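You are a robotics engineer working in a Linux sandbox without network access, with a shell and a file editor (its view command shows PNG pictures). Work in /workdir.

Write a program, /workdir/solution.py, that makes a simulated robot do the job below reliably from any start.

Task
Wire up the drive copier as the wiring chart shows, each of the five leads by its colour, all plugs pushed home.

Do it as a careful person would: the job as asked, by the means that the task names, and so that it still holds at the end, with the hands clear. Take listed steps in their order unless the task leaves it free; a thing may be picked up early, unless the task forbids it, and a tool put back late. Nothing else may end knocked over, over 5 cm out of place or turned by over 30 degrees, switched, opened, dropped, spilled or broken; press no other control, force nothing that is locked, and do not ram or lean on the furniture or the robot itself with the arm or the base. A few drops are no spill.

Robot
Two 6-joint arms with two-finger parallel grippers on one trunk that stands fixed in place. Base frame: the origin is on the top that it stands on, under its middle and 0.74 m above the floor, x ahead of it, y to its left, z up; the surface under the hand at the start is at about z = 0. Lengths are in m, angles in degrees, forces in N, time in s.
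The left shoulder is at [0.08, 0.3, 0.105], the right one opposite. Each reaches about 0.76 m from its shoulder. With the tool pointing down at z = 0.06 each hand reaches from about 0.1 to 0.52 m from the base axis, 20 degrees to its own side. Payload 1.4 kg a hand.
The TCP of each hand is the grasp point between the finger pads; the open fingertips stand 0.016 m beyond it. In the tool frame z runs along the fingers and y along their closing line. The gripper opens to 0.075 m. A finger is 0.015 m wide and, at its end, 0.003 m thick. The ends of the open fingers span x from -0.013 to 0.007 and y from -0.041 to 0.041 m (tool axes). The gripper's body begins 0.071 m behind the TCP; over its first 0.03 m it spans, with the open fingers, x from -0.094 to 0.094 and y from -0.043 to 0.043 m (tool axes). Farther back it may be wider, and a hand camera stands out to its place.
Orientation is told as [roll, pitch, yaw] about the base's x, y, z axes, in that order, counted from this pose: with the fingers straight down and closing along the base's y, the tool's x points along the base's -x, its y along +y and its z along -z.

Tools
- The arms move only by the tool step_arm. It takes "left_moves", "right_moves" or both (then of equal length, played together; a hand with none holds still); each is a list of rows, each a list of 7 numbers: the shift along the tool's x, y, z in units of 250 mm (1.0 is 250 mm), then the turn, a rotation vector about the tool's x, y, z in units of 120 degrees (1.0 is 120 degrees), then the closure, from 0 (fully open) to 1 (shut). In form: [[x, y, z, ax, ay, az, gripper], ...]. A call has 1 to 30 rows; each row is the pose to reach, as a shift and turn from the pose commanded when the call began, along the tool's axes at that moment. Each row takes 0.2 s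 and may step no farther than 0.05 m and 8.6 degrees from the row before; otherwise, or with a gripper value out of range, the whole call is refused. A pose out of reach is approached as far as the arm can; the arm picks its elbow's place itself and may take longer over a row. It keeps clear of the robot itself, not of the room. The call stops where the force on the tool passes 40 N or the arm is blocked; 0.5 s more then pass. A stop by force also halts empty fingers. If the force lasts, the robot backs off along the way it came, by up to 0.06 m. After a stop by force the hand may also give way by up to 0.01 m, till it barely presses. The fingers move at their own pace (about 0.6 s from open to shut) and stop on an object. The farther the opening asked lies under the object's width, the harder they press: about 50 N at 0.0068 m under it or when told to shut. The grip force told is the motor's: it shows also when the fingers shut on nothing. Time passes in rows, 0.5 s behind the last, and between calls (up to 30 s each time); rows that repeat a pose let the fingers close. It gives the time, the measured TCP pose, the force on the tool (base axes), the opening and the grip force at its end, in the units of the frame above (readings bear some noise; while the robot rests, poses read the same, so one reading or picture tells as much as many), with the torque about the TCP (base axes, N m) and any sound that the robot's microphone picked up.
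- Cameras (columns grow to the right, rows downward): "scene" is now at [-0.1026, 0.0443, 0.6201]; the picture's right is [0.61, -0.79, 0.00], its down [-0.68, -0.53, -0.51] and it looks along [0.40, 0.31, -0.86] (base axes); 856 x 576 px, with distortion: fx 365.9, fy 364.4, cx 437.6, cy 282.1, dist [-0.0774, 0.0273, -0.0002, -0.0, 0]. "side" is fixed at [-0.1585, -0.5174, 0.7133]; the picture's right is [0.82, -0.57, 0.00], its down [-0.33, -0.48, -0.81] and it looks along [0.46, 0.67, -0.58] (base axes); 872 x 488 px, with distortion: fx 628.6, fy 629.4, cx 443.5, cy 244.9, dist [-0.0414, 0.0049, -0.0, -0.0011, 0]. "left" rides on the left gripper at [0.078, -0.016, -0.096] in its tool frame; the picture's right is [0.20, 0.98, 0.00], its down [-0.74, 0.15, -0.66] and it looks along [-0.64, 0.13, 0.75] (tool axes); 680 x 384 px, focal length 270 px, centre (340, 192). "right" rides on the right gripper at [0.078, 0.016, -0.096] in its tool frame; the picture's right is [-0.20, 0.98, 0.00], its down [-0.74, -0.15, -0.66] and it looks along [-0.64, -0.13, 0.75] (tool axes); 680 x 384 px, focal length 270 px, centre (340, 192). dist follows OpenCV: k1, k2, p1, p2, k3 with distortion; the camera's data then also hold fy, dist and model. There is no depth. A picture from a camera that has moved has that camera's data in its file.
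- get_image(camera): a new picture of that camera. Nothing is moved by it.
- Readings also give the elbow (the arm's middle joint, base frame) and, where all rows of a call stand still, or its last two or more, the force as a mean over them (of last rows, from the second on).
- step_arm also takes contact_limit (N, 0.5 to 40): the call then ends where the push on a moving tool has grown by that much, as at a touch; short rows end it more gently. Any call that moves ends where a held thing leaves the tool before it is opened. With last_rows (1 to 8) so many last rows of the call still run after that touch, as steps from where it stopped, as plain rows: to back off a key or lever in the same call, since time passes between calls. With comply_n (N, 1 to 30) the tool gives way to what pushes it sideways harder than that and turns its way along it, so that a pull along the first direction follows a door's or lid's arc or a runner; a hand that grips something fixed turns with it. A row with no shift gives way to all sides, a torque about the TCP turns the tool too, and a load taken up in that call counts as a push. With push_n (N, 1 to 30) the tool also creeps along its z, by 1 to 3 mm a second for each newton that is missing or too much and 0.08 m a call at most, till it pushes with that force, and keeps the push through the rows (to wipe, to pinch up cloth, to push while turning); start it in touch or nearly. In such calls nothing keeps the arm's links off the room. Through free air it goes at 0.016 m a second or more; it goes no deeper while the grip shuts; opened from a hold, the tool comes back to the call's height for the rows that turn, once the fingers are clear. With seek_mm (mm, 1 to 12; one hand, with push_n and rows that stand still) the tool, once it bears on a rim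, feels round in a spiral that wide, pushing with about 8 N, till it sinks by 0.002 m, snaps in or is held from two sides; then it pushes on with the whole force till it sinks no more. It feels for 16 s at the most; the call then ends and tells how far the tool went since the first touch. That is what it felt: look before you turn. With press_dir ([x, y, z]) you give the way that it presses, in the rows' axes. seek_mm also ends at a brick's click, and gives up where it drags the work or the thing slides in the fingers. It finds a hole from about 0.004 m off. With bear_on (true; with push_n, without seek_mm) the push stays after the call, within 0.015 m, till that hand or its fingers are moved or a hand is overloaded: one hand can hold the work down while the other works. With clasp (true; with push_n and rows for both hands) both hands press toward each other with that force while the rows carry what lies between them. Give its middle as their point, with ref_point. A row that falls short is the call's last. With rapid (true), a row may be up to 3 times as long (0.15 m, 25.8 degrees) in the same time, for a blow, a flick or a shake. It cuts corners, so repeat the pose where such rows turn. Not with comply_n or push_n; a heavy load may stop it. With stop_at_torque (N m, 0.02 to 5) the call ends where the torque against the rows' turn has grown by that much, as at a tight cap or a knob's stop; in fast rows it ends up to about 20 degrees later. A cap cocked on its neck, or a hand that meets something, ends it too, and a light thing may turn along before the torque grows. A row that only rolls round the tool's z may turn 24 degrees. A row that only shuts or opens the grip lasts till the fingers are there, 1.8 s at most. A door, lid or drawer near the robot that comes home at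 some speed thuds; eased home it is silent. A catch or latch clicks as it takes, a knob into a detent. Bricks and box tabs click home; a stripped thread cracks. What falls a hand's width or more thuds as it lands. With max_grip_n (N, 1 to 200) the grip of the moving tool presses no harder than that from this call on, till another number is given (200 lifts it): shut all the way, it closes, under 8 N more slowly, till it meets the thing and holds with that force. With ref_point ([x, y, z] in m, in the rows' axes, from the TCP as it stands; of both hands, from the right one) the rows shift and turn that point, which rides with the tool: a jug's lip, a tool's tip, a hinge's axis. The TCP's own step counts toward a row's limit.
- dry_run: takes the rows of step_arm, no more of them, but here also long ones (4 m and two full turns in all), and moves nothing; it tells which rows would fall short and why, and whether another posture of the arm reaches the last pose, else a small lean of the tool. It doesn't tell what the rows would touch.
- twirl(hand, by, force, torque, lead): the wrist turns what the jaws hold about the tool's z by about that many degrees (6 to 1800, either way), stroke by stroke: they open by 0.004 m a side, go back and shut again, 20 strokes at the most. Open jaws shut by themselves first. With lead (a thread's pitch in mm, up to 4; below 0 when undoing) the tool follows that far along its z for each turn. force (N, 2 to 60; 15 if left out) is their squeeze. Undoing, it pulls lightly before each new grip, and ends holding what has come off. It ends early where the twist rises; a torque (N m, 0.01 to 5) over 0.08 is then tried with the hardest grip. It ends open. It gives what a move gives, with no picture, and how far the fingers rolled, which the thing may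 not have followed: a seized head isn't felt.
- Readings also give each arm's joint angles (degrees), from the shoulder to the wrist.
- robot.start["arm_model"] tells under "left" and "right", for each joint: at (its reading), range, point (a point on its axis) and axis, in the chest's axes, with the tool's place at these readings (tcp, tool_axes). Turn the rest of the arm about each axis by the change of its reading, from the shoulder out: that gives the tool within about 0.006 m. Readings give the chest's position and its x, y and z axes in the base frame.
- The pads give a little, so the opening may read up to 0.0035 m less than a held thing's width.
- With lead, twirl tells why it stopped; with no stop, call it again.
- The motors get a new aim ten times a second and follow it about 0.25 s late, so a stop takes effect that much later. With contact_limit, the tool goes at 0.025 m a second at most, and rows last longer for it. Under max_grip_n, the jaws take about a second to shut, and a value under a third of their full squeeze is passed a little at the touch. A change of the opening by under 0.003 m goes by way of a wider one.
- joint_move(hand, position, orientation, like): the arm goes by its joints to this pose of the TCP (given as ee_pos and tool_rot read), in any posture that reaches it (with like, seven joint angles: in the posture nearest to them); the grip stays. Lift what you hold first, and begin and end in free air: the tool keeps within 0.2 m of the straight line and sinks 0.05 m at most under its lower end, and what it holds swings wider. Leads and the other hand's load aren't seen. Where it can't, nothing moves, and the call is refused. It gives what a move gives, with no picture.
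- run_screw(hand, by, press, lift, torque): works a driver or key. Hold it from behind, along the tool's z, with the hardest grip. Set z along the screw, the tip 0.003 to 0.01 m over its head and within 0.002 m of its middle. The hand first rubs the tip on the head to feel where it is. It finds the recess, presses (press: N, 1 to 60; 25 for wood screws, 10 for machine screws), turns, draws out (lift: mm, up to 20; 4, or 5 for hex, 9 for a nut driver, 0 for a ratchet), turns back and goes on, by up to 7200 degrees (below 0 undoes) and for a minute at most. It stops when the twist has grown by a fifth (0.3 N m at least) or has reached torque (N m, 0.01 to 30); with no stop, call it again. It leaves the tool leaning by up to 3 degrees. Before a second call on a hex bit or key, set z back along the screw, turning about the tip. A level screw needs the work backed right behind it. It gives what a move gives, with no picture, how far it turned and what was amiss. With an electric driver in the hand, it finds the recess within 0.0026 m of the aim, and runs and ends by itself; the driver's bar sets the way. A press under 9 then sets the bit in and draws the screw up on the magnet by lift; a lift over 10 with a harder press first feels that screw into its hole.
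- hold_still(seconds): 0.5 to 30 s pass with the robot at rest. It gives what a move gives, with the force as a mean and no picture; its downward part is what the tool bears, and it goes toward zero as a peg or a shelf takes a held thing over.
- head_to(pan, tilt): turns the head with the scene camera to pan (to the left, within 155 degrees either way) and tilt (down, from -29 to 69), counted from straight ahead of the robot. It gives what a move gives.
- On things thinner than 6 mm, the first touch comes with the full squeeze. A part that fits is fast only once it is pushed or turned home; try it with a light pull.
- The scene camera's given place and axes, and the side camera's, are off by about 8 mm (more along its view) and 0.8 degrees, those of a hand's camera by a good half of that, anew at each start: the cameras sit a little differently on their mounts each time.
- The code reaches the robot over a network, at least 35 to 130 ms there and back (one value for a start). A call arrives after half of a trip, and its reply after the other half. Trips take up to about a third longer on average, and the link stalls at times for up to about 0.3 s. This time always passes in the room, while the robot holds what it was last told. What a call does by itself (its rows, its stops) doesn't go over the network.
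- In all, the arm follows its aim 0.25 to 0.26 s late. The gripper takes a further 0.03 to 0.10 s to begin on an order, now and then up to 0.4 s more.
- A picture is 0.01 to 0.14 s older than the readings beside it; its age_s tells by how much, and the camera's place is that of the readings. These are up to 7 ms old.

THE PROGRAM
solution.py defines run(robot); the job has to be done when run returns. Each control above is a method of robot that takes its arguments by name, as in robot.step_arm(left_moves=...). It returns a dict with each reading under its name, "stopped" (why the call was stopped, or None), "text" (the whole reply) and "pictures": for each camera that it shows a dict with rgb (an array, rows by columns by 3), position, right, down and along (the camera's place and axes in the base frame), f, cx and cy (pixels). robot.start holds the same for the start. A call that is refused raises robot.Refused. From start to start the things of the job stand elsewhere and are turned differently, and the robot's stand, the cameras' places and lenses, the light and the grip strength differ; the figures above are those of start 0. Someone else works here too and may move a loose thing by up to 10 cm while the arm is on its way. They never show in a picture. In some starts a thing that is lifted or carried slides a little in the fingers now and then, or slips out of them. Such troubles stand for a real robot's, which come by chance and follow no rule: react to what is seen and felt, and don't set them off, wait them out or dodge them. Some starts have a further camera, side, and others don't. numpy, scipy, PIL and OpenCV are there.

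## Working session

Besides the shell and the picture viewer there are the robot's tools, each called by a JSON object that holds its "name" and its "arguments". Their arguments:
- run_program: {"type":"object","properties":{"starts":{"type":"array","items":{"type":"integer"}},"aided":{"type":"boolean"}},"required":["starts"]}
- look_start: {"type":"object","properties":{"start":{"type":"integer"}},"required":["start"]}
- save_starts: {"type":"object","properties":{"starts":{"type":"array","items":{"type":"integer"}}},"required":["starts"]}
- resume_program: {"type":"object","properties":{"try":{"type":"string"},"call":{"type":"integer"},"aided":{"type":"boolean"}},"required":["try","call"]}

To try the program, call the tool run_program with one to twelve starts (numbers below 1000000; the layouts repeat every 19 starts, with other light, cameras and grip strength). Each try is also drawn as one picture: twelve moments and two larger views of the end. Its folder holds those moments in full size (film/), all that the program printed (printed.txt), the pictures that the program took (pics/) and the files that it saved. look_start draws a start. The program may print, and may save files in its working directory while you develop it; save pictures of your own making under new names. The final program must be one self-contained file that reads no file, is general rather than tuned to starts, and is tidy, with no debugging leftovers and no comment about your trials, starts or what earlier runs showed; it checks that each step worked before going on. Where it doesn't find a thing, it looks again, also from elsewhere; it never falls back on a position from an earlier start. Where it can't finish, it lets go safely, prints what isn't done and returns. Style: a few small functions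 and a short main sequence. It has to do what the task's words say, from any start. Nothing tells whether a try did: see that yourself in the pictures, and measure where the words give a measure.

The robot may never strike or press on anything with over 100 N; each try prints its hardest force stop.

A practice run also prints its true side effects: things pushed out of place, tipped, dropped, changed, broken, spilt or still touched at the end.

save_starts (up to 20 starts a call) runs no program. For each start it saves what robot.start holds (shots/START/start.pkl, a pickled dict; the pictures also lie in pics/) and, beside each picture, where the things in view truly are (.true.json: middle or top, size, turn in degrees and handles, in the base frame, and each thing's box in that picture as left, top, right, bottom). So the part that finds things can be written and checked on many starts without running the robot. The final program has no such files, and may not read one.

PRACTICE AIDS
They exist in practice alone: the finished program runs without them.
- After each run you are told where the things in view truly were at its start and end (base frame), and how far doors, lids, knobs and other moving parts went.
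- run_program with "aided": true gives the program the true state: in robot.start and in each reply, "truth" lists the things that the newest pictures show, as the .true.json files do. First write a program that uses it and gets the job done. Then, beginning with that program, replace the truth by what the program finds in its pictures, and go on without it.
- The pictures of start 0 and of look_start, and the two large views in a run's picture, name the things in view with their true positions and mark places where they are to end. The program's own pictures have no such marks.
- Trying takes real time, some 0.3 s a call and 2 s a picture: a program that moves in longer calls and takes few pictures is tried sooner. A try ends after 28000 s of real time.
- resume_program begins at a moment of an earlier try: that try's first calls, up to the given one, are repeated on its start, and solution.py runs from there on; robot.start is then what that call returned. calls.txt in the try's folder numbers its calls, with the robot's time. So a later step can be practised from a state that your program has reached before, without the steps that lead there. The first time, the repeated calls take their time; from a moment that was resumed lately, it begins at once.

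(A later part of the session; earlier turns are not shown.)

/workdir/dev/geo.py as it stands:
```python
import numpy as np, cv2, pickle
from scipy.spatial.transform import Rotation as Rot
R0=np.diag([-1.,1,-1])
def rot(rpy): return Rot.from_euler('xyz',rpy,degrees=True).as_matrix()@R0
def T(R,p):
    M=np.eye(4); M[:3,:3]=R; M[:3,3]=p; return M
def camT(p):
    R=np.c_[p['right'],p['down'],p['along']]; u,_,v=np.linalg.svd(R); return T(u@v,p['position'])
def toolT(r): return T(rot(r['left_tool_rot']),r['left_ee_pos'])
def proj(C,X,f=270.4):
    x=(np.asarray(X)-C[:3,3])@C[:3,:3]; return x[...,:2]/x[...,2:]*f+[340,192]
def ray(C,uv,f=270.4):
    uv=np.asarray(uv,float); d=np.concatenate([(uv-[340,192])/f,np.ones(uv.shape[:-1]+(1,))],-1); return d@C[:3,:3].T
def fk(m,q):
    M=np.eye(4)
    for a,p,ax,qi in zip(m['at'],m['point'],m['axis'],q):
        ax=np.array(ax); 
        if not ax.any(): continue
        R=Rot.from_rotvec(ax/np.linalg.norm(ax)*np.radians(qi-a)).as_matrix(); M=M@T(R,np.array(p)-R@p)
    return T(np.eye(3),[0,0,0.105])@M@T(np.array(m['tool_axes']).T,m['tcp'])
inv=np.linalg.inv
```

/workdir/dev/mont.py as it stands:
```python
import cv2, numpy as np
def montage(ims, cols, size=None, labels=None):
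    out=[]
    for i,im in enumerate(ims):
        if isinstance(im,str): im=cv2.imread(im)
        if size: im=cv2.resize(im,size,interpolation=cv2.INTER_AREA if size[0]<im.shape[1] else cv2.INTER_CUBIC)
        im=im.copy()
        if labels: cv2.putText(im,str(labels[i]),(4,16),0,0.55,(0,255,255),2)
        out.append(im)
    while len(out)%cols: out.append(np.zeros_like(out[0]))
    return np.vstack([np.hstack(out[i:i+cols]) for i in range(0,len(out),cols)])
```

View /workdir/view/a.png

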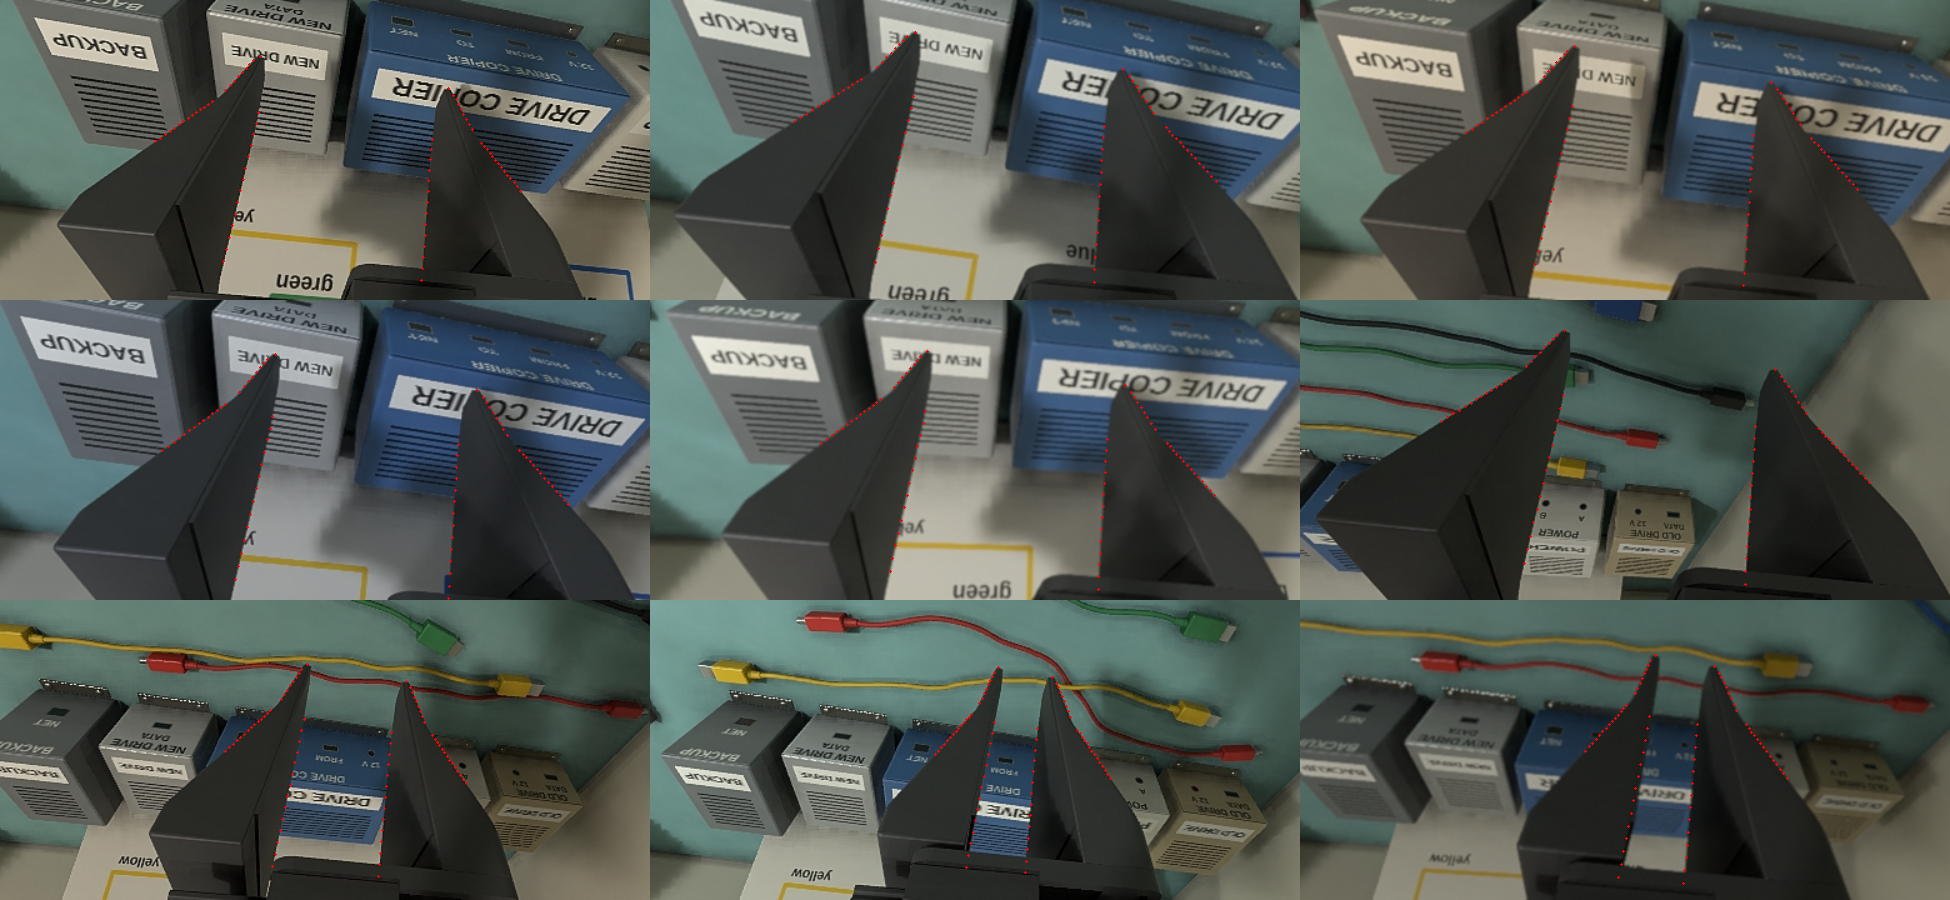

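```bash
cd /workdir; cat > dev/z.py <<'E'
import sys; sys.path.insert(0,'dev')
from geo import *
from mont import *
np.set_printoptions(precision=1,suppress=True,linewidth=200)
def X6(v): return T(Rot.from_rotvec(v[:3],degrees=True).as_matrix(),np.array(v[3:6])/1e3)
M0,P,mount=pickle.load(open('dev/fing.pkl','rb')); C=M0@X6(mount[0])
for y,U in ((-.0376,[(251,146),(251.7,160),(240,225),(215,333),(183,264),(165,287),(181,330),(203,333)]),(.0376,[(395,172),(389,186),(383,240),(379,313),(438,293),(416,317),(450,321)])):
    d=ray(C,U); print((C[:3,3]+d*((y-C[1,3])/d[:,1:2]))*1e3)
a=cv2.imread('shots/0/pics/000_side.png')
ims=[]
for i in range(19):
    s=pickle.load(open(f'shots/{i}/start.pkl','rb')); p=s['pictures']['side']; print(i,p['position']*1e3,p['f'],end='; ')
    for h in ('left','right'):
        x=(np.array(s[h+'_ee_pos'])+[0,0,.07]-p['position'])@camT(p)[:3,:3]; u=(x[:2]/x[2]*p['f']+[p['cx'],p['cy']]); r=0.14/x[2]*p['f']
        if r<u[0]<872-r and r<u[1]<488-r: ims.append((r,cv2.getRectSubPix(p['rgb'][...,::-1].copy(),(int(2*r),int(2*r)),tuple(u))))
ims.sort(key=lambda a:-a[0])
cv2.imwrite('view/a.png',montage([(255*(a[1]/255)**.6).astype(np.uint8) for a in ims[:12]],4,(400,400)))
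E
python3 dev/z.py
```

```text
[[  7.4 -37.6  14.2]
 [ -1.9 -37.6  15.5]
 [-25.2 -37.6  -8.9]
 [-49.4 -37.6 -51.5]
 [ 16.  -37.6 -59.1]
 [ 19.3 -37.6 -67.6]
 [ -4.1 -37.6 -68.1]
 [-29.3 -37.6 -59.2]]
[[  6.   37.6  15.5]
 [ -4.   37.6  15.5]
 [-23.8  37.6  -7.2]
 [-42.6  37.6 -38.6]
 [ 13.   37.6 -57.4]
 [ -4.9  37.6 -57.1]
 [ 14.8  37.6 -66.9]]
0 [-158.5 -517.4  713.3] 628.6; 1 [ 106.7 -586.3  740.7] 498.6; 2 [ 152.5 -537.9  810.4] 465.6; 3 [ -163.6 -1109.4  1231.3] 628.6; 4 [ -38.4 -589.1  702. ] 572.9; 5 [  48.7 -753.5 1076.8] 628.6; 6 [ 186.3 -561.1  798.6] 467.2; 7 [-158.1 -516.9  699.2] 624.7; 8 [  79.4 -502.9  837.7] 482.2; 9 [  53.4 -794.  1055. ] 628.6; 10 [-100.9 -298.   938.9] 628.6; 11 [ 109.5 -529.1  812.9] 478.7; 12 [ 189.6 -562.2  788.1] 465.3; 13 [-280.3 -548.7 1137.1] 628.6; 14 [  32.2 -520.9  799.2] 507.7; 15 [ -597.2 -1021.   1061.8] 628.6; 16 [ 261.2 -402.2  950. ] 628.6; 17 [ 471.2 -440.4  875.7] 628.6; 18 [ 127.8 -488.5  866.3] 462.8; 
```

View /workdir/view/a.png

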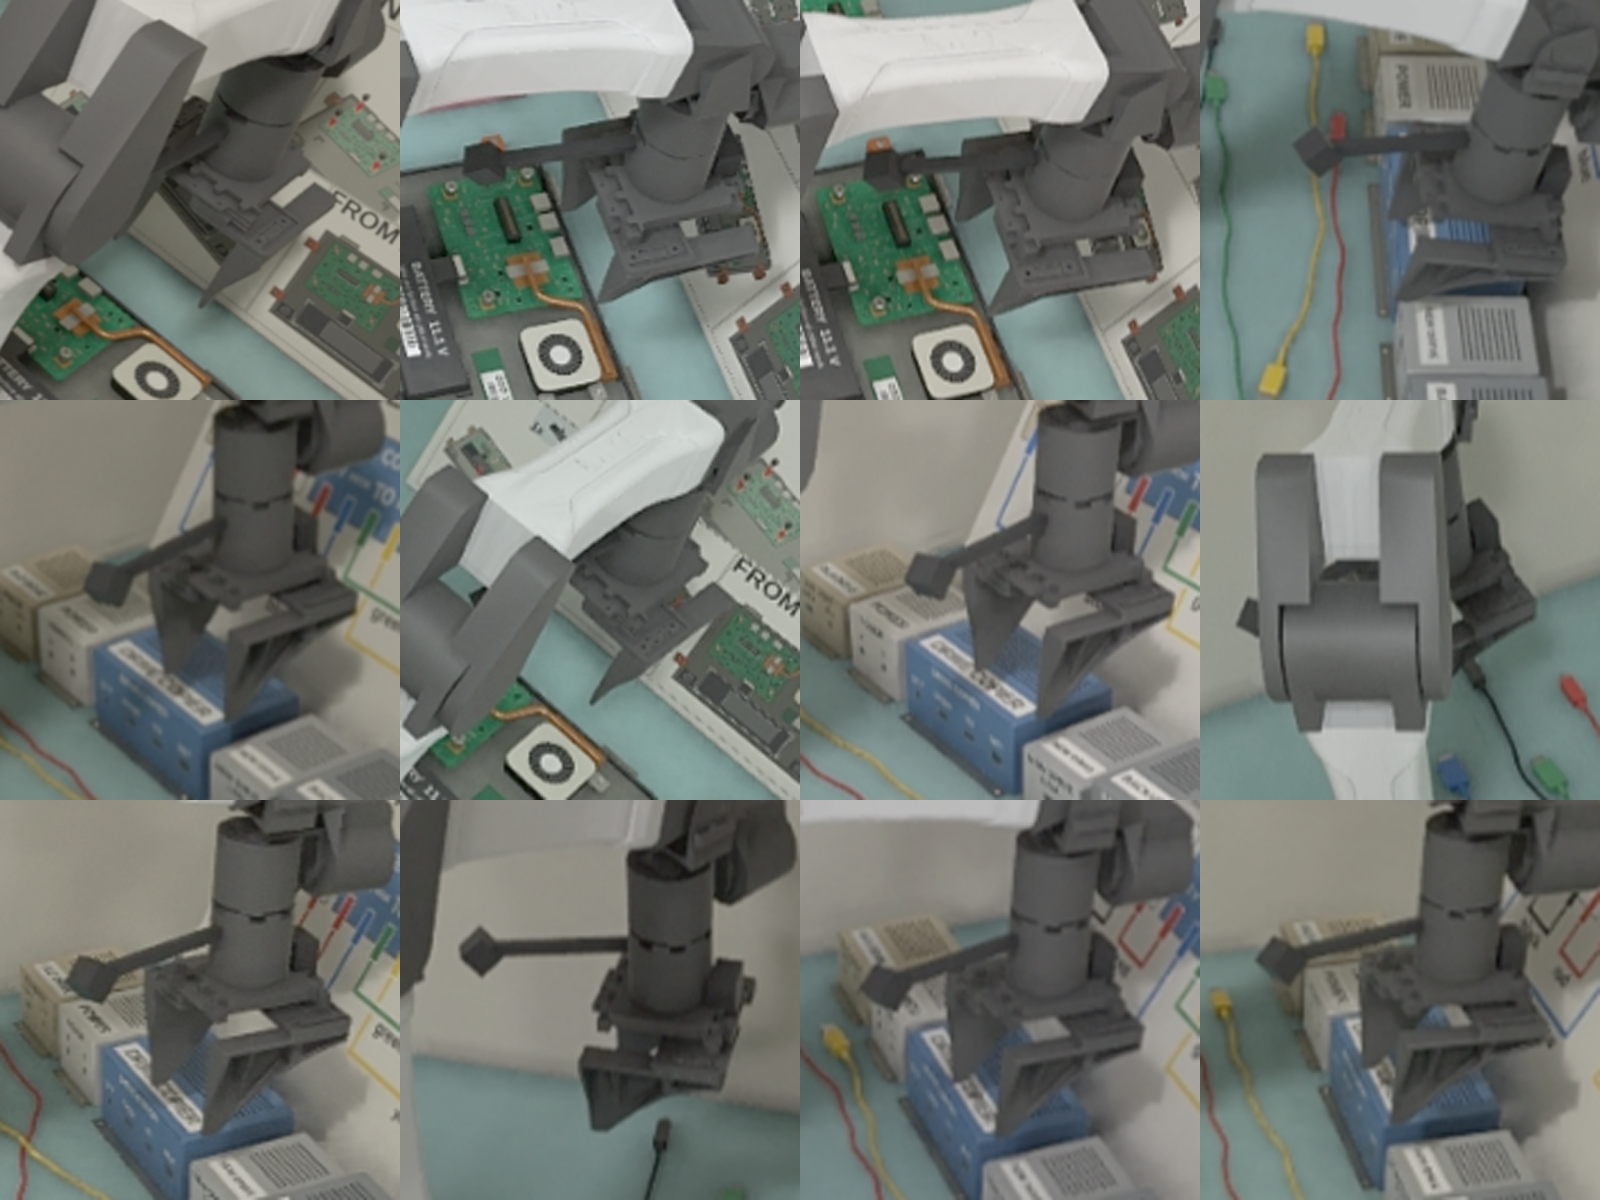

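```bash
cd /workdir; cat > dev/arm0.py <<'E'
import sys; sys.path.insert(0,'/workdir/dev')
from geo import *
class Kin:
    def __init__(s,m):
        k=[0,1,3,4,5,6]; s.at=np.array(m['at'])[k]; s.pt=np.array(m['point'])[k]+[0,0,.105]; s.ax=np.array(m['axis'])[k]; s.ax/=np.linalg.norm(s.ax,axis=1)[:,None]
        s.tool=T(Rot.from_matrix(np.array(m['tool_axes']).T).as_matrix(),np.array(m['tcp'])+[0,0,.105]); s.range=np.array(m['range'])[k]
    def fk(s,q,jac=False):
        M=np.eye(4); A=[];P=[]
        for R,p,a in zip(Rot.from_rotvec(s.ax*np.radians(q-s.at)[:,None]).as_matrix(),s.pt,s.ax):
            A.append(M[:3,:3]@a); P.append(M[:3,:3]@p+M[:3,3]); M=M@T(R,p-R@p)
        M=M@s.tool
        return (M,np.c_[np.cross(A,M[:3,3]-P),A].T) if jac else M
    def ik(s,G,q):
        q=np.array(q,float)
        for _ in range(30):
            M,J=s.fk(q,True); e=np.r_[G[:3,3]-M[:3,3],Rot.from_matrix(G[:3,:3]@M[:3,:3].T).as_rotvec()]
            if abs(e).max()<1e-6: break
            d=np.degrees(np.linalg.solve(J,e)); q+=d/max(1,abs(d).max()/20)
        return q
def rows(A,B,g,step=0.03,n=1):
    D=inv(A)@B; d=D[:3,3]; w=Rot.from_matrix(D[:3,:3]).as_rotvec(degrees=True)
    n=int(max(n,np.ceil(np.linalg.norm(d)/step),np.ceil(np.linalg.norm(w)/8)))
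    return [list(d*k/n/0.25)+list(w*k/n/120)+[g] for k in range(1,n+1)]
def Q(r): return np.delete(r['left_joint angles'],2)
E
cat > solution.py <<'E'
import sys,time; sys.path.insert(0,'/workdir/dev')
from arm0 import *
np.set_printoptions(precision=2,suppress=True,linewidth=200)
def run(robot):
    K=Kin(robot.start['arm_model']['left']); log=[]
    r=robot.step_arm(left_moves=rows(toolT(robot.start),T(rot([0,0,0]),[.3,.35,.14]),0))
    G=T(rot([0,-35,0]),[.34,.45,.06])
    r=robot.joint_move(hand='left',position=[.34,.45,.1],orientation=[0,-35,0]); print(r['text'])
    cmd=T(rot([0,-35,0]),[.34,.45,.1])
    q0=K.ik(G,Q(r))
    def go(qc,n=1):
        nonlocal cmd
        B=K.fk(qc); t=time.time(); r=robot.step_arm(left_moves=rows(cmd,B,0.8,n=n)); cmd=B
        q=K.ik(toolT(r),Q(r)); log.append((qc,q,r))
        print(r['time'],qc-q0,q-q0,qc-q,r['left_contact_force'],round(time.time()-t,2))
    go(q0); go(q0); go(q0,10)
    for a in list(np.arange(0.2,1.7,.2))+list(np.arange(1.4,-1.7,-.2))+[-1.6,0,1.6,1.6,0,-1.6]:
        go(q0+a*np.array([1,-1,1,1,1,1]))
    pickle.dump(log,open('log.pkl','wb'))
E
```

```text
(no output)
```

{"name": "run_program", "arguments": {"starts": [0,5]}}

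```text
start 0: the program ran to its end; ended at 30 s after 35 calls; force stops 0; side effects: none; picture: runs/004_start0/film.png
truly, at the start (base frame, m): yellow network lead middle [0.327, 0.345, 0.003]; yellow network plug middle [0.312, 0.542, 0.007], turned 5.0 degrees; yellow network plug middle [0.343, 0.147, 0.007], turned -175.0 degrees; red power lead middle [0.332, 0.455, 0.003]; red power plug middle [0.317, 0.652, 0.006], turned 4.0 degrees; red power plug middle [0.345, 0.258, 0.006], turned -176.0 degrees; green data lead middle [0.246, 0.27, 0.003]; green data plug middle [0.282, 0.463, 0.005], turned -18.0 degrees; green data plug middle [0.239, 0.074, 0.005], turned 180.0 degrees; black power lead middle [0.213, 0.428, 0.004]; black power plug middle [0.235, 0.624, 0.006], turned -3.0 degrees; black power plug middle [0.176, 0.235, 0.006], turned 168.0 degrees; blue data lead middle [0.188, 0.318, 0.003]; blue data plug middle [0.179, 0.515, 0.005], turned 2.0 degrees; blue data plug middle [0.196, 0.121, 0.005], turned -178.0 degrees; knurled board screw middle [0.336, -0.272, 0.02], turned -90.0 degrees
truly, at the end (base frame, m): yellow network lead middle [0.327, 0.345, 0.003]; yellow network plug middle [0.312, 0.542, 0.007], turned 5.0 degrees; yellow network plug middle [0.343, 0.147, 0.007], turned -175.0 degrees; red power lead middle [0.332, 0.455, 0.003]; red power plug middle [0.317, 0.652, 0.006], turned 4.0 degrees; red power plug middle [0.345, 0.258, 0.006], turned -176.0 degrees; green data lead middle [0.246, 0.27, 0.003]; green data plug middle [0.282, 0.463, 0.005], turned -18.0 degrees; green data plug middle [0.239, 0.074, 0.005], turned 180.0 degrees; black power lead middle [0.213, 0.428, 0.004]; black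 power plug middle [0.176, 0.235, 0.006], turned 168.0 degrees; blue data lead middle [0.188, 0.318, 0.003]; blue data plug middle [0.196, 0.121, 0.005], turned -178.0 degrees; knurled board screw middle [0.336, -0.272, 0.02], turned -90.0 degrees; new board middle [0.366, -0.22, 0.021], turned -90.0 degrees; knurled board screw middle [0.403, -0.168, 0.02], turned -90.0 degrees
 -1.16  1.35  1.07  0.92  1.13] [-0.24  0.36 -0.55 -0.27 -0.12 -0.33] [-0.8, -0.8, -0.3] 0.65
17.4 [ 0.6 -0.6  0.6  0.6  0.6  0.6] [ 0.9  -1.05  1.04  1.02  0.93  1.09] [-0.3   0.45 -0.44 -0.42 -0.33 -0.49] [-2.0, -1.2, -0.1] 0.63
18.1 [ 0.4 -0.4  0.4  0.4  0.4  0.4] [ 0.86 -0.64  0.6   1.06  0.94  0.81] [-0.46  0.24 -0.2  -0.66 -0.54 -0.41] [-2.1, -2.4, -1.9] 0.66
18.9 [ 0.2 -0.2  0.2  0.2  0.2  0.2] [ 0.47 -0.58  0.56  0.78  0.56  0.56] [-0.27  0.38 -0.36 -0.58 -0.36 -0.36] [-0.4, -1.2, 0.3] 1.42
19.7 [0. 0. 0. 0. 0. 0.] [ 0.26 -0.21  0.24  0.85  0.55  0.27] [-0.26  0.21 -0.24 -0.85 -0.55 -0.27] [0.4, -0.2, 0.3] 0.64
20.4 [-0.2  0.2 -0.2 -0.2 -0.2 -0.2] [ 0.13 -0.15  0.21  0.22  0.36  0.18] [-0.33  0.35 -0.41 -0.42 -0.56 -0.38] [-0.6, -0.2, 0.0] 0.63
21.2 [-0.4  0.4 -0.4 -0.4 -0.4 -0.4] [-0.28  0.21 -0.12  0.22 -0.12 -0.17] [-0.12  0.19 -0.28 -0.62 -0.28 -0.23] [-1.3, -2.1, -1.1] 0.64
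21.9 [-0.6  0.6 -0.6 -0.6 -0.6 -0.6] [-0.48  0.39 -0.28  0.06 -0.5  -0.37] [-0.12  0.21 -0.32 -0.66 -0.1  -0.23] [-0.7, -0.1, 0.4] 0.66
22.7 [-0.8  0.8 -0.8 -0.8 -0.8 -0.8] [-0.5   0.4  -0.35 -0.33 -0.55 -0.4 ] [-0.3   0.4  -0.45 -0.47 -0.25 -0.4 ] [-0.4, 0.1, -0.3] 0.66
23.5 [-1.  1. -1. -1. -1. -1.] [-0.63  0.45 -0.39 -0.56 -0.6  -0.67] [-0.37  0.55 -0.61 -0.44 -0.4  -0.33] [1.0, -0.5, 0.9] 0.63
24.2 [-1.2  1.2 -1.2 -1.2 -1.2 -1.2] [-0.71  0.91 -0.96 -0.44 -0.61 -0.83] [-0.49  0.29 -0.24 -0.76 -0.59 -0.37] [-0.6, -1.5, -0.8] 1.35
25.1 [-1.4  1.4 -1.4 -1.4 -1.4 -1.4] [-1.01  0.86 -0.85 -1.24 -0.8  -0.73] [-0.39  0.54 -0.55 -0.16 -0.6  -0.67] [-0.6, -1.5, -0.9] 0.7
25.8 [-1.6  1.6 -1.6 -1.6 -1.6 -1.6] [-1.13  1.15 -1.14 -1.19 -0.88 -1.01] [-0.47  0.45 -0.46 -0.41 -0.72 -0.59] [-0.5, -1.6, -1.3] 0.68
26.6 [-1.6  1.6 -1.6 -1.6 -1.6 -1.6] [-1.17  1.18 -1.18 -1.15 -0.95 -1.13] [-0.43  0.42 -0.42 -0.45 -0.65 -0.47] [-0.8, -2.3, -0.9] 0.64
27.3 [0. 0. 0. 0. 0. 0.] [-0.12  0.95 -0.8  -0.42 -0.16 -0.5 ] [ 0.12 -0.95  0.8   0.42  0.16  0.5 ] [1.9, 1.5, 0.7] 0.69
28.1 [ 1.6 -1.6  1.6  1.6  1.6  1.6] [ 1.17 -0.98  1.17  1.11  1.07  1.15] [ 0.43 -0.62  0.43  0.49  0.53  0.45] [-0.9, 0.7, -1.9] 0.67
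28.9 [ 1.6 -1.6  1.6  1.6  1.6  1.6] [ 1.22 -0.98  1.13  1.22  1.14  1.17] [ 0.38 -0.62  0.47  0.38  0.46  0.43] [0.6, 0.3, -0.3] 0.63
29.6 [0. 0. 0. 0. 0. 0.] [ 0.49 -0.13  0.18  0.74  0.29  0.31] [-0.49  0.13 -0.18 -0.74 -0.29 -0.31] [-2.4, -1.5, 0.0] 1.46
30.4 [-1.6  1.6 -1.6 -1.6 -1.6 -1.6] [-1.37  1.54 -1.51 -1.03 -1.19 -1.02] [-0.23  0.06 -0.09 -0.57 -0.41 -0.58] [0.0, 1.1, -0.5] 0.69

start 5: the program ran to its end; ended at 30 s after 35 calls; force stops 0; side effects: none; picture: runs/004_start5/film.png
truly, at the start (base frame, m): yellow network lead middle [0.339, 0.355, 0.004]; yellow network plug middle [0.327, 0.551, 0.007], turned -6.0 degrees; yellow network plug middle [0.362, 0.159, 0.007], turned -177.0 degrees; red power lead middle [0.327, 0.431, 0.003]; red power plug middle [0.363, 0.613, 0.006], turned 15.0 degrees; red power plug middle [0.301, 0.247, 0.006], turned -172.0 degrees; green data lead middle [0.246, 0.325, 0.003]; green data plug middle [0.253, 0.521, 0.005], turned -2.0 degrees; green data plug middle [0.24, 0.127, 0.005], turned 178.0 degrees; black power lead middle [0.211, 0.445, 0.003]; black power plug middle [0.203, 0.642, 0.006], turned 2.0 degrees; black power plug middle [0.219, 0.248, 0.006], turned -178.0 degrees; blue data lead middle [0.143, 0.357, 0.003]; blue data plug middle [0.1, 0.55, 0.005], turned 12.0 degrees; blue data plug middle [0.184, 0.165, 0.005], turned -168.0 degrees; knurled board screw middle [0.336, -0.272, 0.02], turned -90.0 degrees
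truly, at the end (base frame, m): yellow network lead middle [0.339, 0.355, 0.004]; yellow network plug middle [0.327, 0.551, 0.007], turned -6.0 degrees; yellow network plug middle [0.362, 0.159, 0.007], turned -177.0 degrees; red power lead middle [0.327, 0.431, 0.003]; red power plug middle [0.363, 0.613, 0.006], turned 15.0 degrees; red power plug middle [0.301, 0.247, 0.006], turned -172.0 degrees; green data lead middle [0.246, 0.325, 0.003]; green data plug middle [0.253, 0.521, 0.005], turned -2.0 degrees; green data plug middle [0.24, 0.127, 0.005], turned 178.0 degrees; black power lead middle [0.211, 0.445, 0.003]; black power plug middle [0.219, 0.248, 0.006], turned -178.0 degrees; blue data lead middle [0.143, 0.357, 0.003]; blue data plug middle [0.1, 0.55, 0.005], turned 12.0 degrees; blue data plug middle [0.184, 0.165, 0.005], turned -168.0 degrees; knurled board screw middle [0.336, -0.272, 0.02], turned -90.0 degrees; new board middle [0.366, -0.22, 0.021], turned -90.0 degrees
1.05  1.17  1.02  0.92  0.95] [-0.08  0.25 -0.37 -0.22 -0.12 -0.15] [-1.0, -1.0, 0.2] 0.69
17.1 [ 0.6 -0.6  0.6  0.6  0.6  0.6] [ 0.91 -0.88  1.02  0.99  0.94  0.98] [-0.31  0.28 -0.42 -0.39 -0.34 -0.38] [-1.8, -1.7, -0.6] 0.7
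17.8 [ 0.4 -0.4  0.4  0.4  0.4  0.4] [ 0.76 -0.8   0.74  0.89  0.85  0.86] [-0.36  0.4  -0.34 -0.49 -0.45 -0.46] [-0.6, -1.2, 1.2] 0.71
18.6 [ 0.2 -0.2  0.2  0.2  0.2  0.2] [ 0.79 -0.6   0.68  0.73  0.86  0.89] [-0.59  0.4  -0.48 -0.53 -0.66 -0.69] [-1.3, -1.0, -0.8] 1.4
19.3 [0. 0. 0. 0. 0. 0.] [ 0.25 -0.36  0.39  0.7   0.18  0.38] [-0.25  0.36 -0.39 -0.7  -0.18 -0.38] [-0.4, -0.1, -0.1] 0.67
20.1 [-0.2  0.2 -0.2 -0.2 -0.2 -0.2] [ 0.17 -0.22  0.2   0.72  0.23  0.33] [-0.37  0.42 -0.4  -0.92 -0.43 -0.53] [-0.8, -2.2, -0.1] 0.71
20.8 [-0.4  0.4 -0.4 -0.4 -0.4 -0.4] [-0.07  0.04 -0.1   0.62  0.08 -0.16] [-0.33  0.36 -0.3  -1.02 -0.48 -0.24] [-1.2, -1.4, -0.6] 0.75
21.6 [-0.6  0.6 -0.6 -0.6 -0.6 -0.6] [-0.48  0.28 -0.33  0.6  -0.3  -0.49] [-0.12  0.32 -0.27 -1.2  -0.3  -0.11] [-0.7, -1.1, -0.3] 0.76
22.3 [-0.8  0.8 -0.8 -0.8 -0.8 -0.8] [-0.58  0.45 -0.46 -0.04 -0.33 -0.79] [-0.22  0.35 -0.34 -0.76 -0.47 -0.01] [-1.3, -1.6, 0.2] 0.67
23.1 [-1.  1. -1. -1. -1. -1.] [-0.77  0.49 -0.46 -0.56 -0.54 -0.7 ] [-0.23  0.51 -0.54 -0.44 -0.46 -0.3 ] [-0.6, -1.4, -1.2] 0.72
23.8 [-1.2  1.2 -1.2 -1.2 -1.2 -1.2] [-0.91  0.83 -0.62 -0.59 -0.59 -0.78] [-0.29  0.37 -0.58 -0.61 -0.61 -0.42] [-1.1, -1.8, -0.2] 1.39
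24.6 [-1.4  1.4 -1.4 -1.4 -1.4 -1.4] [-1.24  1.15 -0.97 -0.59 -1.14 -1.12] [-0.16  0.25 -0.43 -0.81 -0.26 -0.28] [-0.9, -2.3, -2.2] 0.7
25.3 [-1.6  1.6 -1.6 -1.6 -1.6 -1.6] [-1.37  1.14 -1.06 -1.13 -1.1  -1.4 ] [-0.23  0.46 -0.54 -0.47 -0.5  -0.2 ] [-0.3, -1.4, -1.0] 0.72
26.1 [-1.6  1.6 -1.6 -1.6 -1.6 -1.6] [-1.37  1.14 -1.06 -1.13 -1.1  -1.4 ] [-0.23  0.46 -0.54 -0.47 -0.5  -0.2 ] [-0.7, -1.8, 0.2] 0.62
26.8 [0. 0. 0. 0. 0. 0.] [-0.58  0.72 -0.73 -0.3  -0.5  -0.45] [ 0.58 -0.72  0.73  0.3   0.5   0.45] [1.0, 1.9, 0.5] 0.67
27.6 [ 1.6 -1.6  1.6  1.6  1.6  1.6] [ 1.25 -1.05  0.86  1.46  1.32  0.89] [ 0.35 -0.55  0.74  0.14  0.28  0.71] [2.4, 1.9, -0.5] 0.67
28.3 [ 1.6 -1.6  1.6  1.6  1.6  1.6] [ 1.23 -1.03  0.89  1.48  1.21  0.85] [ 0.37 -0.57  0.71  0.12  0.39  0.75] [1.2, 2.0, -0.7] 0.63
29.1 [0. 0. 0. 0. 0. 0.] [ 0.35 -0.21  0.4   0.6   0.5   0.45] [-0.35  0.21 -0.4  -0.6  -0.5  -0.45] [-1.4, -1.2, 0.0] 1.5
29.8 [-1.6  1.6 -1.6 -1.6 -1.6 -1.6] [-1.19  1.21 -0.85 -1.36 -0.98 -1.04] [-0.41  0.39 -0.75 -0.24 -0.62 -0.56] [-0.7, -1.3, -1.0] 0.67
```

```bash
cd /workdir; ls runs; head -9 runs/004_start0/printed.txt; tail -n +20 runs/004_start0/printed.txt | cut -d']' -f2-; tail -n +20 runs/004_start5/printed.txt | cut -d']' -f3-4
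```

```text
002_start0
003_start0
003_start5
003_start8
004_start0
004_start5
time: 2.4
left_ee_pos: [0.3421, 0.4506, 0.1003]
left_tool_rot: [-0.2, -34.5, 0.5]
left_contact_force: [1.8, 1.3, 0.9]
left_moment: [0.02, 0.05, 0.03]
left_opening: 0.0752
left_grip_force: 0.1
left_joint angles: [-33.9, -7.8, 0.0, 120.7, 37.3, 71.7, -28.5]
left_elbow: [0.0447, 0.2895, 0.3668]

 [ 0.09 -0.29 -0.47  0.41 -0.01  0.19] [-0.09  0.29  0.47 -0.41  0.01 -0.19] [-0.4, -0.7, -0.3] 1.23
 [ 0.08 -0.3  -0.44  0.39 -0.02  0.18] [-0.08  0.3   0.44 -0.39  0.02 -0.18] [0.3, -0.7, 0.6] 0.72
 [ 0.09 -0.32 -0.38  0.35 -0.01  0.19] [-0.09  0.32  0.38 -0.35  0.01 -0.19] [0.2, 0.3, -0.2] 1.94
 [ 0.07 -0.32 -0.05  0.24  0.04  0.18] [ 0.13  0.12  0.25 -0.04  0.16  0.02] [0.3, 0.7, 1.4] 1.4
 [ 0.11 -0.26 -0.08  0.33  0.02  0.17] [ 0.29 -0.14  0.48  0.07  0.38  0.23] [0.7, 1.9, 0.0] 0.63
 [ 0.32 -0.34  0.31  0.42  0.36  0.22] [ 0.28 -0.26  0.29  0.18  0.24  0.38] [-0.5, -0.3, 0.5] 0.64
 [ 0.33 -0.42  0.48  0.48  0.33  0.18] [ 0.47 -0.38  0.32  0.32  0.47  0.62] [2.0, 1.7, 0.2] 0.64
 [ 0.61 -0.79  0.93  0.43  0.66  0.57] [ 0.39 -0.21  0.07  0.57  0.34  0.43] [-0.5, 1.1, -0.1] 0.64
 [ 0.89 -1.08  1.27  0.47  0.93  0.69] [ 0.31 -0.12 -0.07  0.73  0.27  0.51] [0.2, 1.3, 0.4] 0.66
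 [ 1.01 -1.08  1.25  0.93  0.99  1.08] [ 0.39 -0.32  0.15  0.47  0.41  0.32] [-0.1, 1.2, 1.1] 0.64
 [ 1.21 -1.13  1.37  1.    0.95  1.2 ] [ 0.39 -0.47  0.23  0.6   0.65  0.4 ] [0.4, 1.7, 0.1] 1.35
 [ 1.19 -1.11  1.36  1.    0.94  1.18] [ 0.21 -0.29  0.04  0.4   0.46  0.22] [-0.5, 1.3, 0.1] 0.72
 [ 1.01 -1.18  1.41  1.04  0.91  1.11] [ 0.19 -0.02 -0.21  0.16  0.29  0.09] [0.2, -0.8, -0.1] 0.76
 [ 1.06 -1.17  1.36  1.07  0.93  1.15] [-0.06  0.17 -0.36 -0.07  0.07 -0.15] [0.3, -0.8, -0.4] 0.63
 [ 1.04 -1.16  1.35  1.07  0.92  1.13] [-0.24  0.36 -0.55 -0.27 -0.12 -0.33] [-0.8, -0.8, -0.3] 0.65
 [ 0.9  -1.05  1.04  1.02  0.93  1.09] [-0.3   0.45 -0.44 -0.42 -0.33 -0.49] [-2.0, -1.2, -0.1] 0.63
 [ 0.86 -0.64  0.6   1.06  0.94  0.81] [-0.46  0.24 -0.2  -0.66 -0.54 -0.41] [-2.1, -2.4, -1.9] 0.66
 [ 0.47 -0.58  0.56  0.78  0.56  0.56] [-0.27  0.38 -0.36 -0.58 -0.36 -0.36] [-0.4, -1.2, 0.3] 1.42
 [ 0.26 -0.21  0.24  0.85  0.55  0.27] [-0.26  0.21 -0.24 -0.85 -0.55 -0.27] [0.4, -0.2, 0.3] 0.64
 [ 0.13 -0.15  0.21  0.22  0.36  0.18] [-0.33  0.35 -0.41 -0.42 -0.56 -0.38] [-0.6, -0.2, 0.0] 0.63
 [-0.28  0.21 -0.12  0.22 -0.12 -0.17] [-0.12  0.19 -0.28 -0.62 -0.28 -0.23] [-1.3, -2.1, -1.1] 0.64
 [-0.48  0.39 -0.28  0.06 -0.5  -0.37] [-0.12  0.21 -0.32 -0.66 -0.1  -0.23] [-0.7, -0.1, 0.4] 0.66
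 [-0.5   0.4  -0.35 -0.33 -0.55 -0.4 ] [-0.3   0.4  -0.45 -0.47 -0.25 -0.4 ] [-0.4, 0.1, -0.3] 0.66
 [-0.63  0.45 -0.39 -0.56 -0.6  -0.67] [-0.37  0.55 -0.61 -0.44 -0.4  -0.33] [1.0, -0.5, 0.9] 0.63
 [-0.71  0.91 -0.96 -0.44 -0.61 -0.83] [-0.49  0.29 -0.24 -0.76 -0.59 -0.37] [-0.6, -1.5, -0.8] 1.35
 [-1.01  0.86 -0.85 -1.24 -0.8  -0.73] [-0.39  0.54 -0.55 -0.16 -0.6  -0.67] [-0.6, -1.5, -0.9] 0.7
 [-1.13  1.15 -1.14 -1.19 -0.88 -1.01] [-0.47  0.45 -0.46 -0.41 -0.72 -0.59] [-0.5, -1.6, -1.3] 0.68
 [-1.17  1.18 -1.18 -1.15 -0.95 -1.13] [-0.43  0.42 -0.42 -0.45 -0.65 -0.47] [-0.8, -2.3, -0.9] 0.64
 [-0.12  0.95 -0.8  -0.42 -0.16 -0.5 ] [ 0.12 -0.95  0.8   0.42  0.16  0.5 ] [1.9, 1.5, 0.7] 0.69
 [ 1.17 -0.98  1.17  1.11  1.07  1.15] [ 0.43 -0.62  0.43  0.49  0.53  0.45] [-0.9, 0.7, -1.9] 0.67
 [ 1.22 -0.98  1.13  1.22  1.14  1.17] [ 0.38 -0.62  0.47  0.38  0.46  0.43] [0.6, 0.3, -0.3] 0.63
 [ 0.49 -0.13  0.18  0.74  0.29  0.31] [-0.49  0.13 -0.18 -0.74 -0.29 -0.31] [-2.4, -1.5, 0.0] 1.46
 [-1.37  1.54 -1.51 -1.03 -1.19 -1.02] [-0.23  0.06 -0.09 -0.57 -0.41 -0.58] [0.0, 1.1, -0.5] 0.69

 [-0.36  0.66  0.35 -0.4  -0.23 -0.17] [-0.7, -0.3, 0.1
 [-0.35  0.67  0.32 -0.38 -0.22 -0.16] [-0.5, 0.7, 1.5
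 [-0.36  0.69  0.25 -0.33 -0.22 -0.16] [-0.1, -0.1, 0.2
 [-0.09  0.42  0.16 -0.08  0.09  0.19] [0.5, -0.4, 0.7
 [0.26 0.25 0.04 0.04 0.32 0.23] [-1.1, -1.3, -0.1
 [0.21 0.04 0.21 0.23 0.4  0.32] [-0.6, 1.0, 0.9
 [ 0.22 -0.07  0.17  0.36  0.35  0.27] [1.2, 1.3, 0.1
 [ 0.17 -0.34  0.38  0.54  0.29  0.37] [0.1, 1.0, 0.6
 [ 0.34 -0.41  0.32  0.34  0.57  0.29] [1.2, 2.3, 0.1
 [ 0.46 -0.3   0.18  0.6   0.73  0.42] [1.1, 0.2, 0.7
 [ 0.34 -0.4   0.3   0.72  0.6   0.54] [1.3, 1.3, 1.1
 [ 0.18 -0.26  0.15  0.38  0.46  0.41] [0.6, 0.0, -0.4
 [ 0.05 -0.08 -0.06  0.22  0.24  0.18] [0.5, 0.0, 0.0
 [ 0.05  0.09 -0.23 -0.01  0.09  0.07] [0.0, -0.7, 0.9
 [-0.08  0.25 -0.37 -0.22 -0.12 -0.15] [-1.0, -1.0, 0.2
 [-0.31  0.28 -0.42 -0.39 -0.34 -0.38] [-1.8, -1.7, -0.6
 [-0.36  0.4  -0.34 -0.49 -0.45 -0.46] [-0.6, -1.2, 1.2
 [-0.59  0.4  -0.48 -0.53 -0.66 -0.69] [-1.3, -1.0, -0.8
 [-0.25  0.36 -0.39 -0.7  -0.18 -0.38] [-0.4, -0.1, -0.1
 [-0.37  0.42 -0.4  -0.92 -0.43 -0.53] [-0.8, -2.2, -0.1
 [-0.33  0.36 -0.3  -1.02 -0.48 -0.24] [-1.2, -1.4, -0.6
 [-0.12  0.32 -0.27 -1.2  -0.3  -0.11] [-0.7, -1.1, -0.3
 [-0.22  0.35 -0.34 -0.76 -0.47 -0.01] [-1.3, -1.6, 0.2
 [-0.23  0.51 -0.54 -0.44 -0.46 -0.3 ] [-0.6, -1.4, -1.2
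 [-0.29  0.37 -0.58 -0.61 -0.61 -0.42] [-1.1, -1.8, -0.2
 [-0.16  0.25 -0.43 -0.81 -0.26 -0.28] [-0.9, -2.3, -2.2
 [-0.23  0.46 -0.54 -0.47 -0.5  -0.2 ] [-0.3, -1.4, -1.0
 [-0.23  0.46 -0.54 -0.47 -0.5  -0.2 ] [-0.7, -1.8, 0.2
 [ 0.58 -0.72  0.73  0.3   0.5   0.45] [1.0, 1.9, 0.5
 [ 0.35 -0.55  0.74  0.14  0.28  0.71] [2.4, 1.9, -0.5
 [ 0.37 -0.57  0.71  0.12  0.39  0.75] [1.2, 2.0, -0.7
 [-0.35  0.21 -0.4  -0.6  -0.5  -0.45] [-1.4, -1.2, 0.0
 [-0.41  0.39 -0.75 -0.24 -0.62 -0.56] [-0.7, -1.3, -1.0
```

```bash
cd /workdir; cat > dev/fitarm.py <<'E'
import sys; sys.path.insert(0,'dev')
from arm0 import *
from scipy.optimize import least_squares
np.set_printoptions(precision=2,suppress=True,linewidth=200)
def X6(v): return T(Rot.from_rotvec(v[:3],degrees=True).as_matrix(),np.array(v[3:6])/1e3)
M0,P,mount=pickle.load(open('dev/fing.pkl','rb'))
for run in sys.argv[1:]:
    L=pickle.load(open(f'runs/{run}/log.pkl','rb')); K=Kin(L[0]['arm_model']['left']); L0=L; L=L[5:-2]
    C0,C,X,ci,pi,uv,e=pickle.load(open(f'runs/{run}/sfm.pkl','rb'))
    cnt=np.bincount(ci[e<0.7],minlength=len(C)); I=np.where(cnt>=18)[0]; I=I[I!=41]
    Ms=[inv(toolT(l['move']))@c for l,c in zip(L,C0)]; Mr=T(Rot.from_matrix([m[:3,:3] for m in Ms]).mean().as_matrix(),np.mean([m[:3,3] for m in Ms],0))
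    Qs=np.array([K.ik(c@inv(Mr),Q(l['move'])) for l,c in zip(L,C0)])
    # play state
    st=np.zeros(6); S=[]; prev=Q(L0[0]); Tp=toolT(L0[0])
    for q,l in zip(Qs,L):
        Tn=K.fk(q); D=inv(Tp)@Tn; w=Rot.from_matrix(D[:3,:3]).as_rotvec()
        for t in np.linspace(0,1,11)[1:]:
            qq=K.ik(Tp@T(Rot.from_rotvec(w*t).as_matrix(),D[:3,3]*t),prev); st=np.clip(st+(qq-prev)/0.3,-1,1); prev=qq
        Tp=Tn; S.append(st.copy())
    S=np.array(S)
    G=[]
    for q in Qs:
        M,J=K.fk(q,True); c=M[:3,:3]@[-.044,0,-.11]; G.append(-(J[:3].T+np.cross(J[3:].T,c))[:,2])
    G=np.array(G)
    def res(p,use,full=False):
        out=[]
        for i in I:
            Cp=K.fk(Qs[i]+p[:6]+use[0]*p[19:25]*S[i]+use[1]*p[25:31]*(G[i]-G.mean(0))*10)@M0@X6(p[6:12])
            Ci=C[i].copy(); Ci[:3,3]=(Ci[:3,3]-[.3,.4,.1])*(1+p[18]/100); Ci=X6(p[12:18])@Ci; Ci[:3,3]+=[.3,.4,.1]
            tip=np.array([0,-0.01,0.135,1])
            out.append(np.r_[((Ci-Cp)@tip)[:3]*1e3,Rot.from_matrix(Ci[:3,:3]@Cp[:3,:3].T).as_rotvec(degrees=True)*3])
        if full: return np.array(out)/[1,1,1,3,3,3]
        m=mount[int(run.split('start')[1])]
        return np.r_[np.ravel(out),p[0]*10,p[:6]/10,(p[6:9]-m[:3])/1,(p[9:12]-m[3:])/3,p[12:19]/100,p[19:]/3]
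    for use in ((0,0),(1,0),(0,1),(1,1)):
        p=least_squares(res,np.zeros(31),args=(use,)).x
        print(use,'dq',p[:6],'mount',p[6:12],'rms',res(p,use,1).std(0))
    print('play',p[19:25],'flex',p[25:31],'world',p[12:19]); print()
    pickle.dump(p,open(f'runs/{run}/arm.pkl','wb'))
E
python3 dev/fitarm.py 003_start0 003_start5 003_start8
```

```text
(0, 0) dq [ 0.    0.75  0.14 -0.86  0.31 -0.33] mount [ 0.18  0.1  -0.02  7.47  0.66 -7.89] rms [0.47 0.75 0.41 0.08 0.25 0.15]
(1, 0) dq [ 0.    0.76 -0.1  -0.63  0.37 -0.36] mount [ 0.14  0.15 -0.06  7.62  1.3  -7.75] rms [0.27 0.31 0.38 0.08 0.25 0.06]
(0, 1) dq [ 0.    0.49  0.34 -0.93  0.25 -0.38] mount [ 0.28  0.1  -0.02  7.46 -0.22 -6.95] rms [0.42 0.68 0.4  0.08 0.2  0.14]
(1, 1) dq [ 0.    0.65  0.1  -0.77  0.33 -0.4 ] mount [ 0.25  0.14 -0.05  7.58  0.32 -6.38] rms [0.25 0.24 0.38 0.06 0.2  0.06]
play [-0.15 -0.04 -0.03 -0.05 -0.03 -0.  ] flex [ 0.    0.12  0.05  0.35  0.31 -0.  ] world [-0.    0.59 -0.16 -4.53  8.89 -0.57  0.03]

(0, 0) dq [ 0.    0.76  0.39  3.55 -0.34 -1.72] mount [ 0.16 -0.5   0.21  1.22  1.32 -9.81] rms [0.53 0.85 0.57 0.12 0.34 0.13]
(1, 0) dq [ 0.    0.81  0.24  3.69 -0.28 -1.73] mount [ 0.14 -0.45  0.2   1.35  2.05 -9.61] rms [0.37 0.37 0.39 0.12 0.35 0.08]
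(0, 1) dq [ 0.    0.53  0.46  3.71 -0.33 -1.81] mount [ 0.06 -0.56  0.16  1.26 -0.96 -7.7 ] rms [0.47 0.73 0.44 0.1  0.27 0.13]
(1, 1) dq [ 0.    0.76  0.25  3.78 -0.25 -1.8 ] mount [ 0.08 -0.51  0.13  1.4  -0.33 -7.05] rms [0.3  0.26 0.33 0.1  0.27 0.07]
play [-0.17 -0.06 -0.02 -0.01 -0.02 -0.04] flex [ 0.    0.09 -0.05  0.85  1.21  0.01] world [  0.56   3.74  -1.91 -19.99   1.08   1.18   0.08]

(0, 0) dq [-0.    0.68 -0.08 -1.45  0.22 -1.67] mount [ 0.09  0.34 -0.01 -3.18  3.89  4.82] rms [0.38 0.59 0.35 0.09 0.2  0.1 ]
(1, 0) dq [-0.    0.69 -0.29 -1.26  0.26 -1.68] mount [ 0.08  0.36 -0.03 -3.09  4.39  5.1 ] rms [0.21 0.28 0.31 0.08 0.19 0.04]
(0, 1) dq [-0.    0.39  0.08 -1.31  0.21 -1.73] mount [ 0.02  0.31 -0.05 -3.12  2.59  6.12] rms [0.37 0.53 0.29 0.07 0.11 0.1 ]
(1, 1) dq [-0.    0.52 -0.16 -1.2   0.25 -1.72] mount [ 0.04  0.33 -0.06 -3.06  2.99  6.67] rms [0.2  0.24 0.26 0.06 0.11 0.04]
play [-0.12 -0.01 -0.01 -0.03 -0.05 -0.03] flex [-0.    0.11 -0.13  0.64  0.72 -0.  ] world [ 0.28 -0.62 -0.35 11.19  3.23 -4.51  0.63]
```

```bash
cd /workdir; cat > dev/rig.py <<'E'
import sys; sys.path.insert(0,'dev')
from arm0 import *
from mont import *
import warnings; warnings.simplefilter('ignore')
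np.set_printoptions(precision=2,suppress=True,linewidth=200)
def X6(v): return T(Rot.from_rotvec(v[:3],degrees=True).as_matrix(),np.array(v[3:6])/1e3)
def load(run):
    L=pickle.load(open(f'runs/{run}/log.pkl','rb'))[5:-2]
    C0,C,X,ci,pi,uv,e=pickle.load(open(f'runs/{run}/sfm.pkl','rb')); w=pickle.load(open(f'runs/{run}/arm.pkl','rb'))[12:19]
    M=X6(w); f=lambda X:((X-[.3,.4,.1])*(1+w[6]/100))@M[:3,:3].T+M[:3,3]+[.3,.4,.1]
    X=f(X); C=[T(M[:3,:3]@c[:3,:3],f(c[:3,3])) for c in C]
    X=X[[np.median(e[pi==k])<0.4 and (pi==k).sum()>=5 for k in range(len(X))]]
    return L,C,X
if __name__=='__main__':
  out=[]
  for run in sys.argv[1:]:
    L,C,X=load(run)
    best=max(((abs(X[:,0]-x-(X[:,1]-.4)*s)<.001).sum(),x,s) for x in np.arange(.36,.45,.0005) for s in np.arange(-.03,.03,.002))
    I=abs(X[:,0]-best[1]-(X[:,1]-.4)*best[2])<.001
    c=np.linalg.lstsq(np.c_[np.ones(I.sum()),X[I,1]-.4,X[I,2]-.04],X[I,0])[0]; print(run,I.sum(),c*1e3)
    y,z=np.meshgrid(.66-np.arange(2160)*.00025,.085-np.arange(380)*.00025); W=np.dstack([c[0]+c[1]*(y-.4),y,z])
    st=[]
    for i in range(17,33):
        u=proj(C[i],W).astype(np.float32); im=cv2.remap(L[i]['img']['pictures']['left']['rgb'],u-0.5,None,cv2.INTER_CUBIC).astype(np.float32)
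        im[(abs(y-C[i][1,3])>.09)|(u[...,1]>135)|(u[...,1]<2)]=np.nan; st.append(im)
    o=np.nan_to_num(np.nanmedian(st,0)).astype(np.uint8); out.append(o[...,::-1])
    g=cv2.GaussianBlur(o.max(2).astype(np.float32),(0,0),1); bg=cv2.medianBlur(o.max(2),91).astype(np.float32)
    m=cv2.morphologyEx((g<(bg+38)/2).astype(np.uint8),cv2.MORPH_OPEN,np.ones((9,9)))
    n,lab,s,ce=cv2.connectedComponentsWithStats(m)
    R=np.array(sorted([(660-ce[k,0]/4,85-ce[k,1]/4,s[k,2]/4,s[k,3]/4) for k in range(1,n) if 250<s[k,4]<2500 and 12<85-ce[k,1]/4<31 and s[k,3]<45 and s[k,2]>18]))[::-1]
    print(R.T); print(np.diff(R[:,0]))
  cv2.imwrite('view/a.png',np.vstack([out[0][:,:1080],out[0][:,1080:],out[2][:,:1080]]))
E
python3 dev/rig.py 003_start0 003_start5 003_start8
```

```text
003_start0 58 [401.54  -1.86  24.23]
[[620.63 582.44 526.28 490.26 436.16 398.16 360.   321.93 252.69 171.49]
 [ 20.75  20.63  20.61  20.55  20.6   20.5   20.49  20.42  20.36  20.33]
 [ 14.     6.5    6.75   6.75   6.    13.25  13.25  13.    13.75  12.75]
 [  6.25   6.5    7.     6.75   6.     5.75   5.75   9.     6.     9.  ]]
[-38.19 -56.17 -36.01 -54.1  -38.   -38.16 -38.07 -69.24 -81.19]
003_start5 62 [382.89   8.41  11.75]
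[[619.04 581.11 524.9  488.76 434.6  396.46 358.37 320.36 251.07 169.91]
 [ 23.73  23.52  23.32  23.19  23.05  22.86  22.63  22.49  22.12  21.9 ]
 [ 13.5    6.5    6.5    6.75   6.    13.25  13.    13.    13.5   12.5 ]
 [  5.75   6.     6.5    6.75   6.     5.5    5.5    8.75   6.     8.75]]
[-37.93 -56.21 -36.13 -54.16 -38.14 -38.09 -38.01 -69.29 -81.16]
003_start8 190 [404.97  -1.4   15.89]
[[621.59 583.54 527.35 491.36 437.24 399.09 360.98 323.02 253.89 172.87]
 [ 21.01  21.11  21.15  21.16  21.25  21.24  21.36  21.45  21.45  21.63]
 [ 13.5    6.25   6.5    6.5    5.75  13.    13.25  13.    13.5   12.5 ]
 [  6.25   6.5    6.5    6.5    5.75   5.75   5.5    9.     6.     8.5 ]]
[-38.05 -56.19 -35.99 -54.12 -38.15 -38.11 -37.97 -69.13 -81.01]
```

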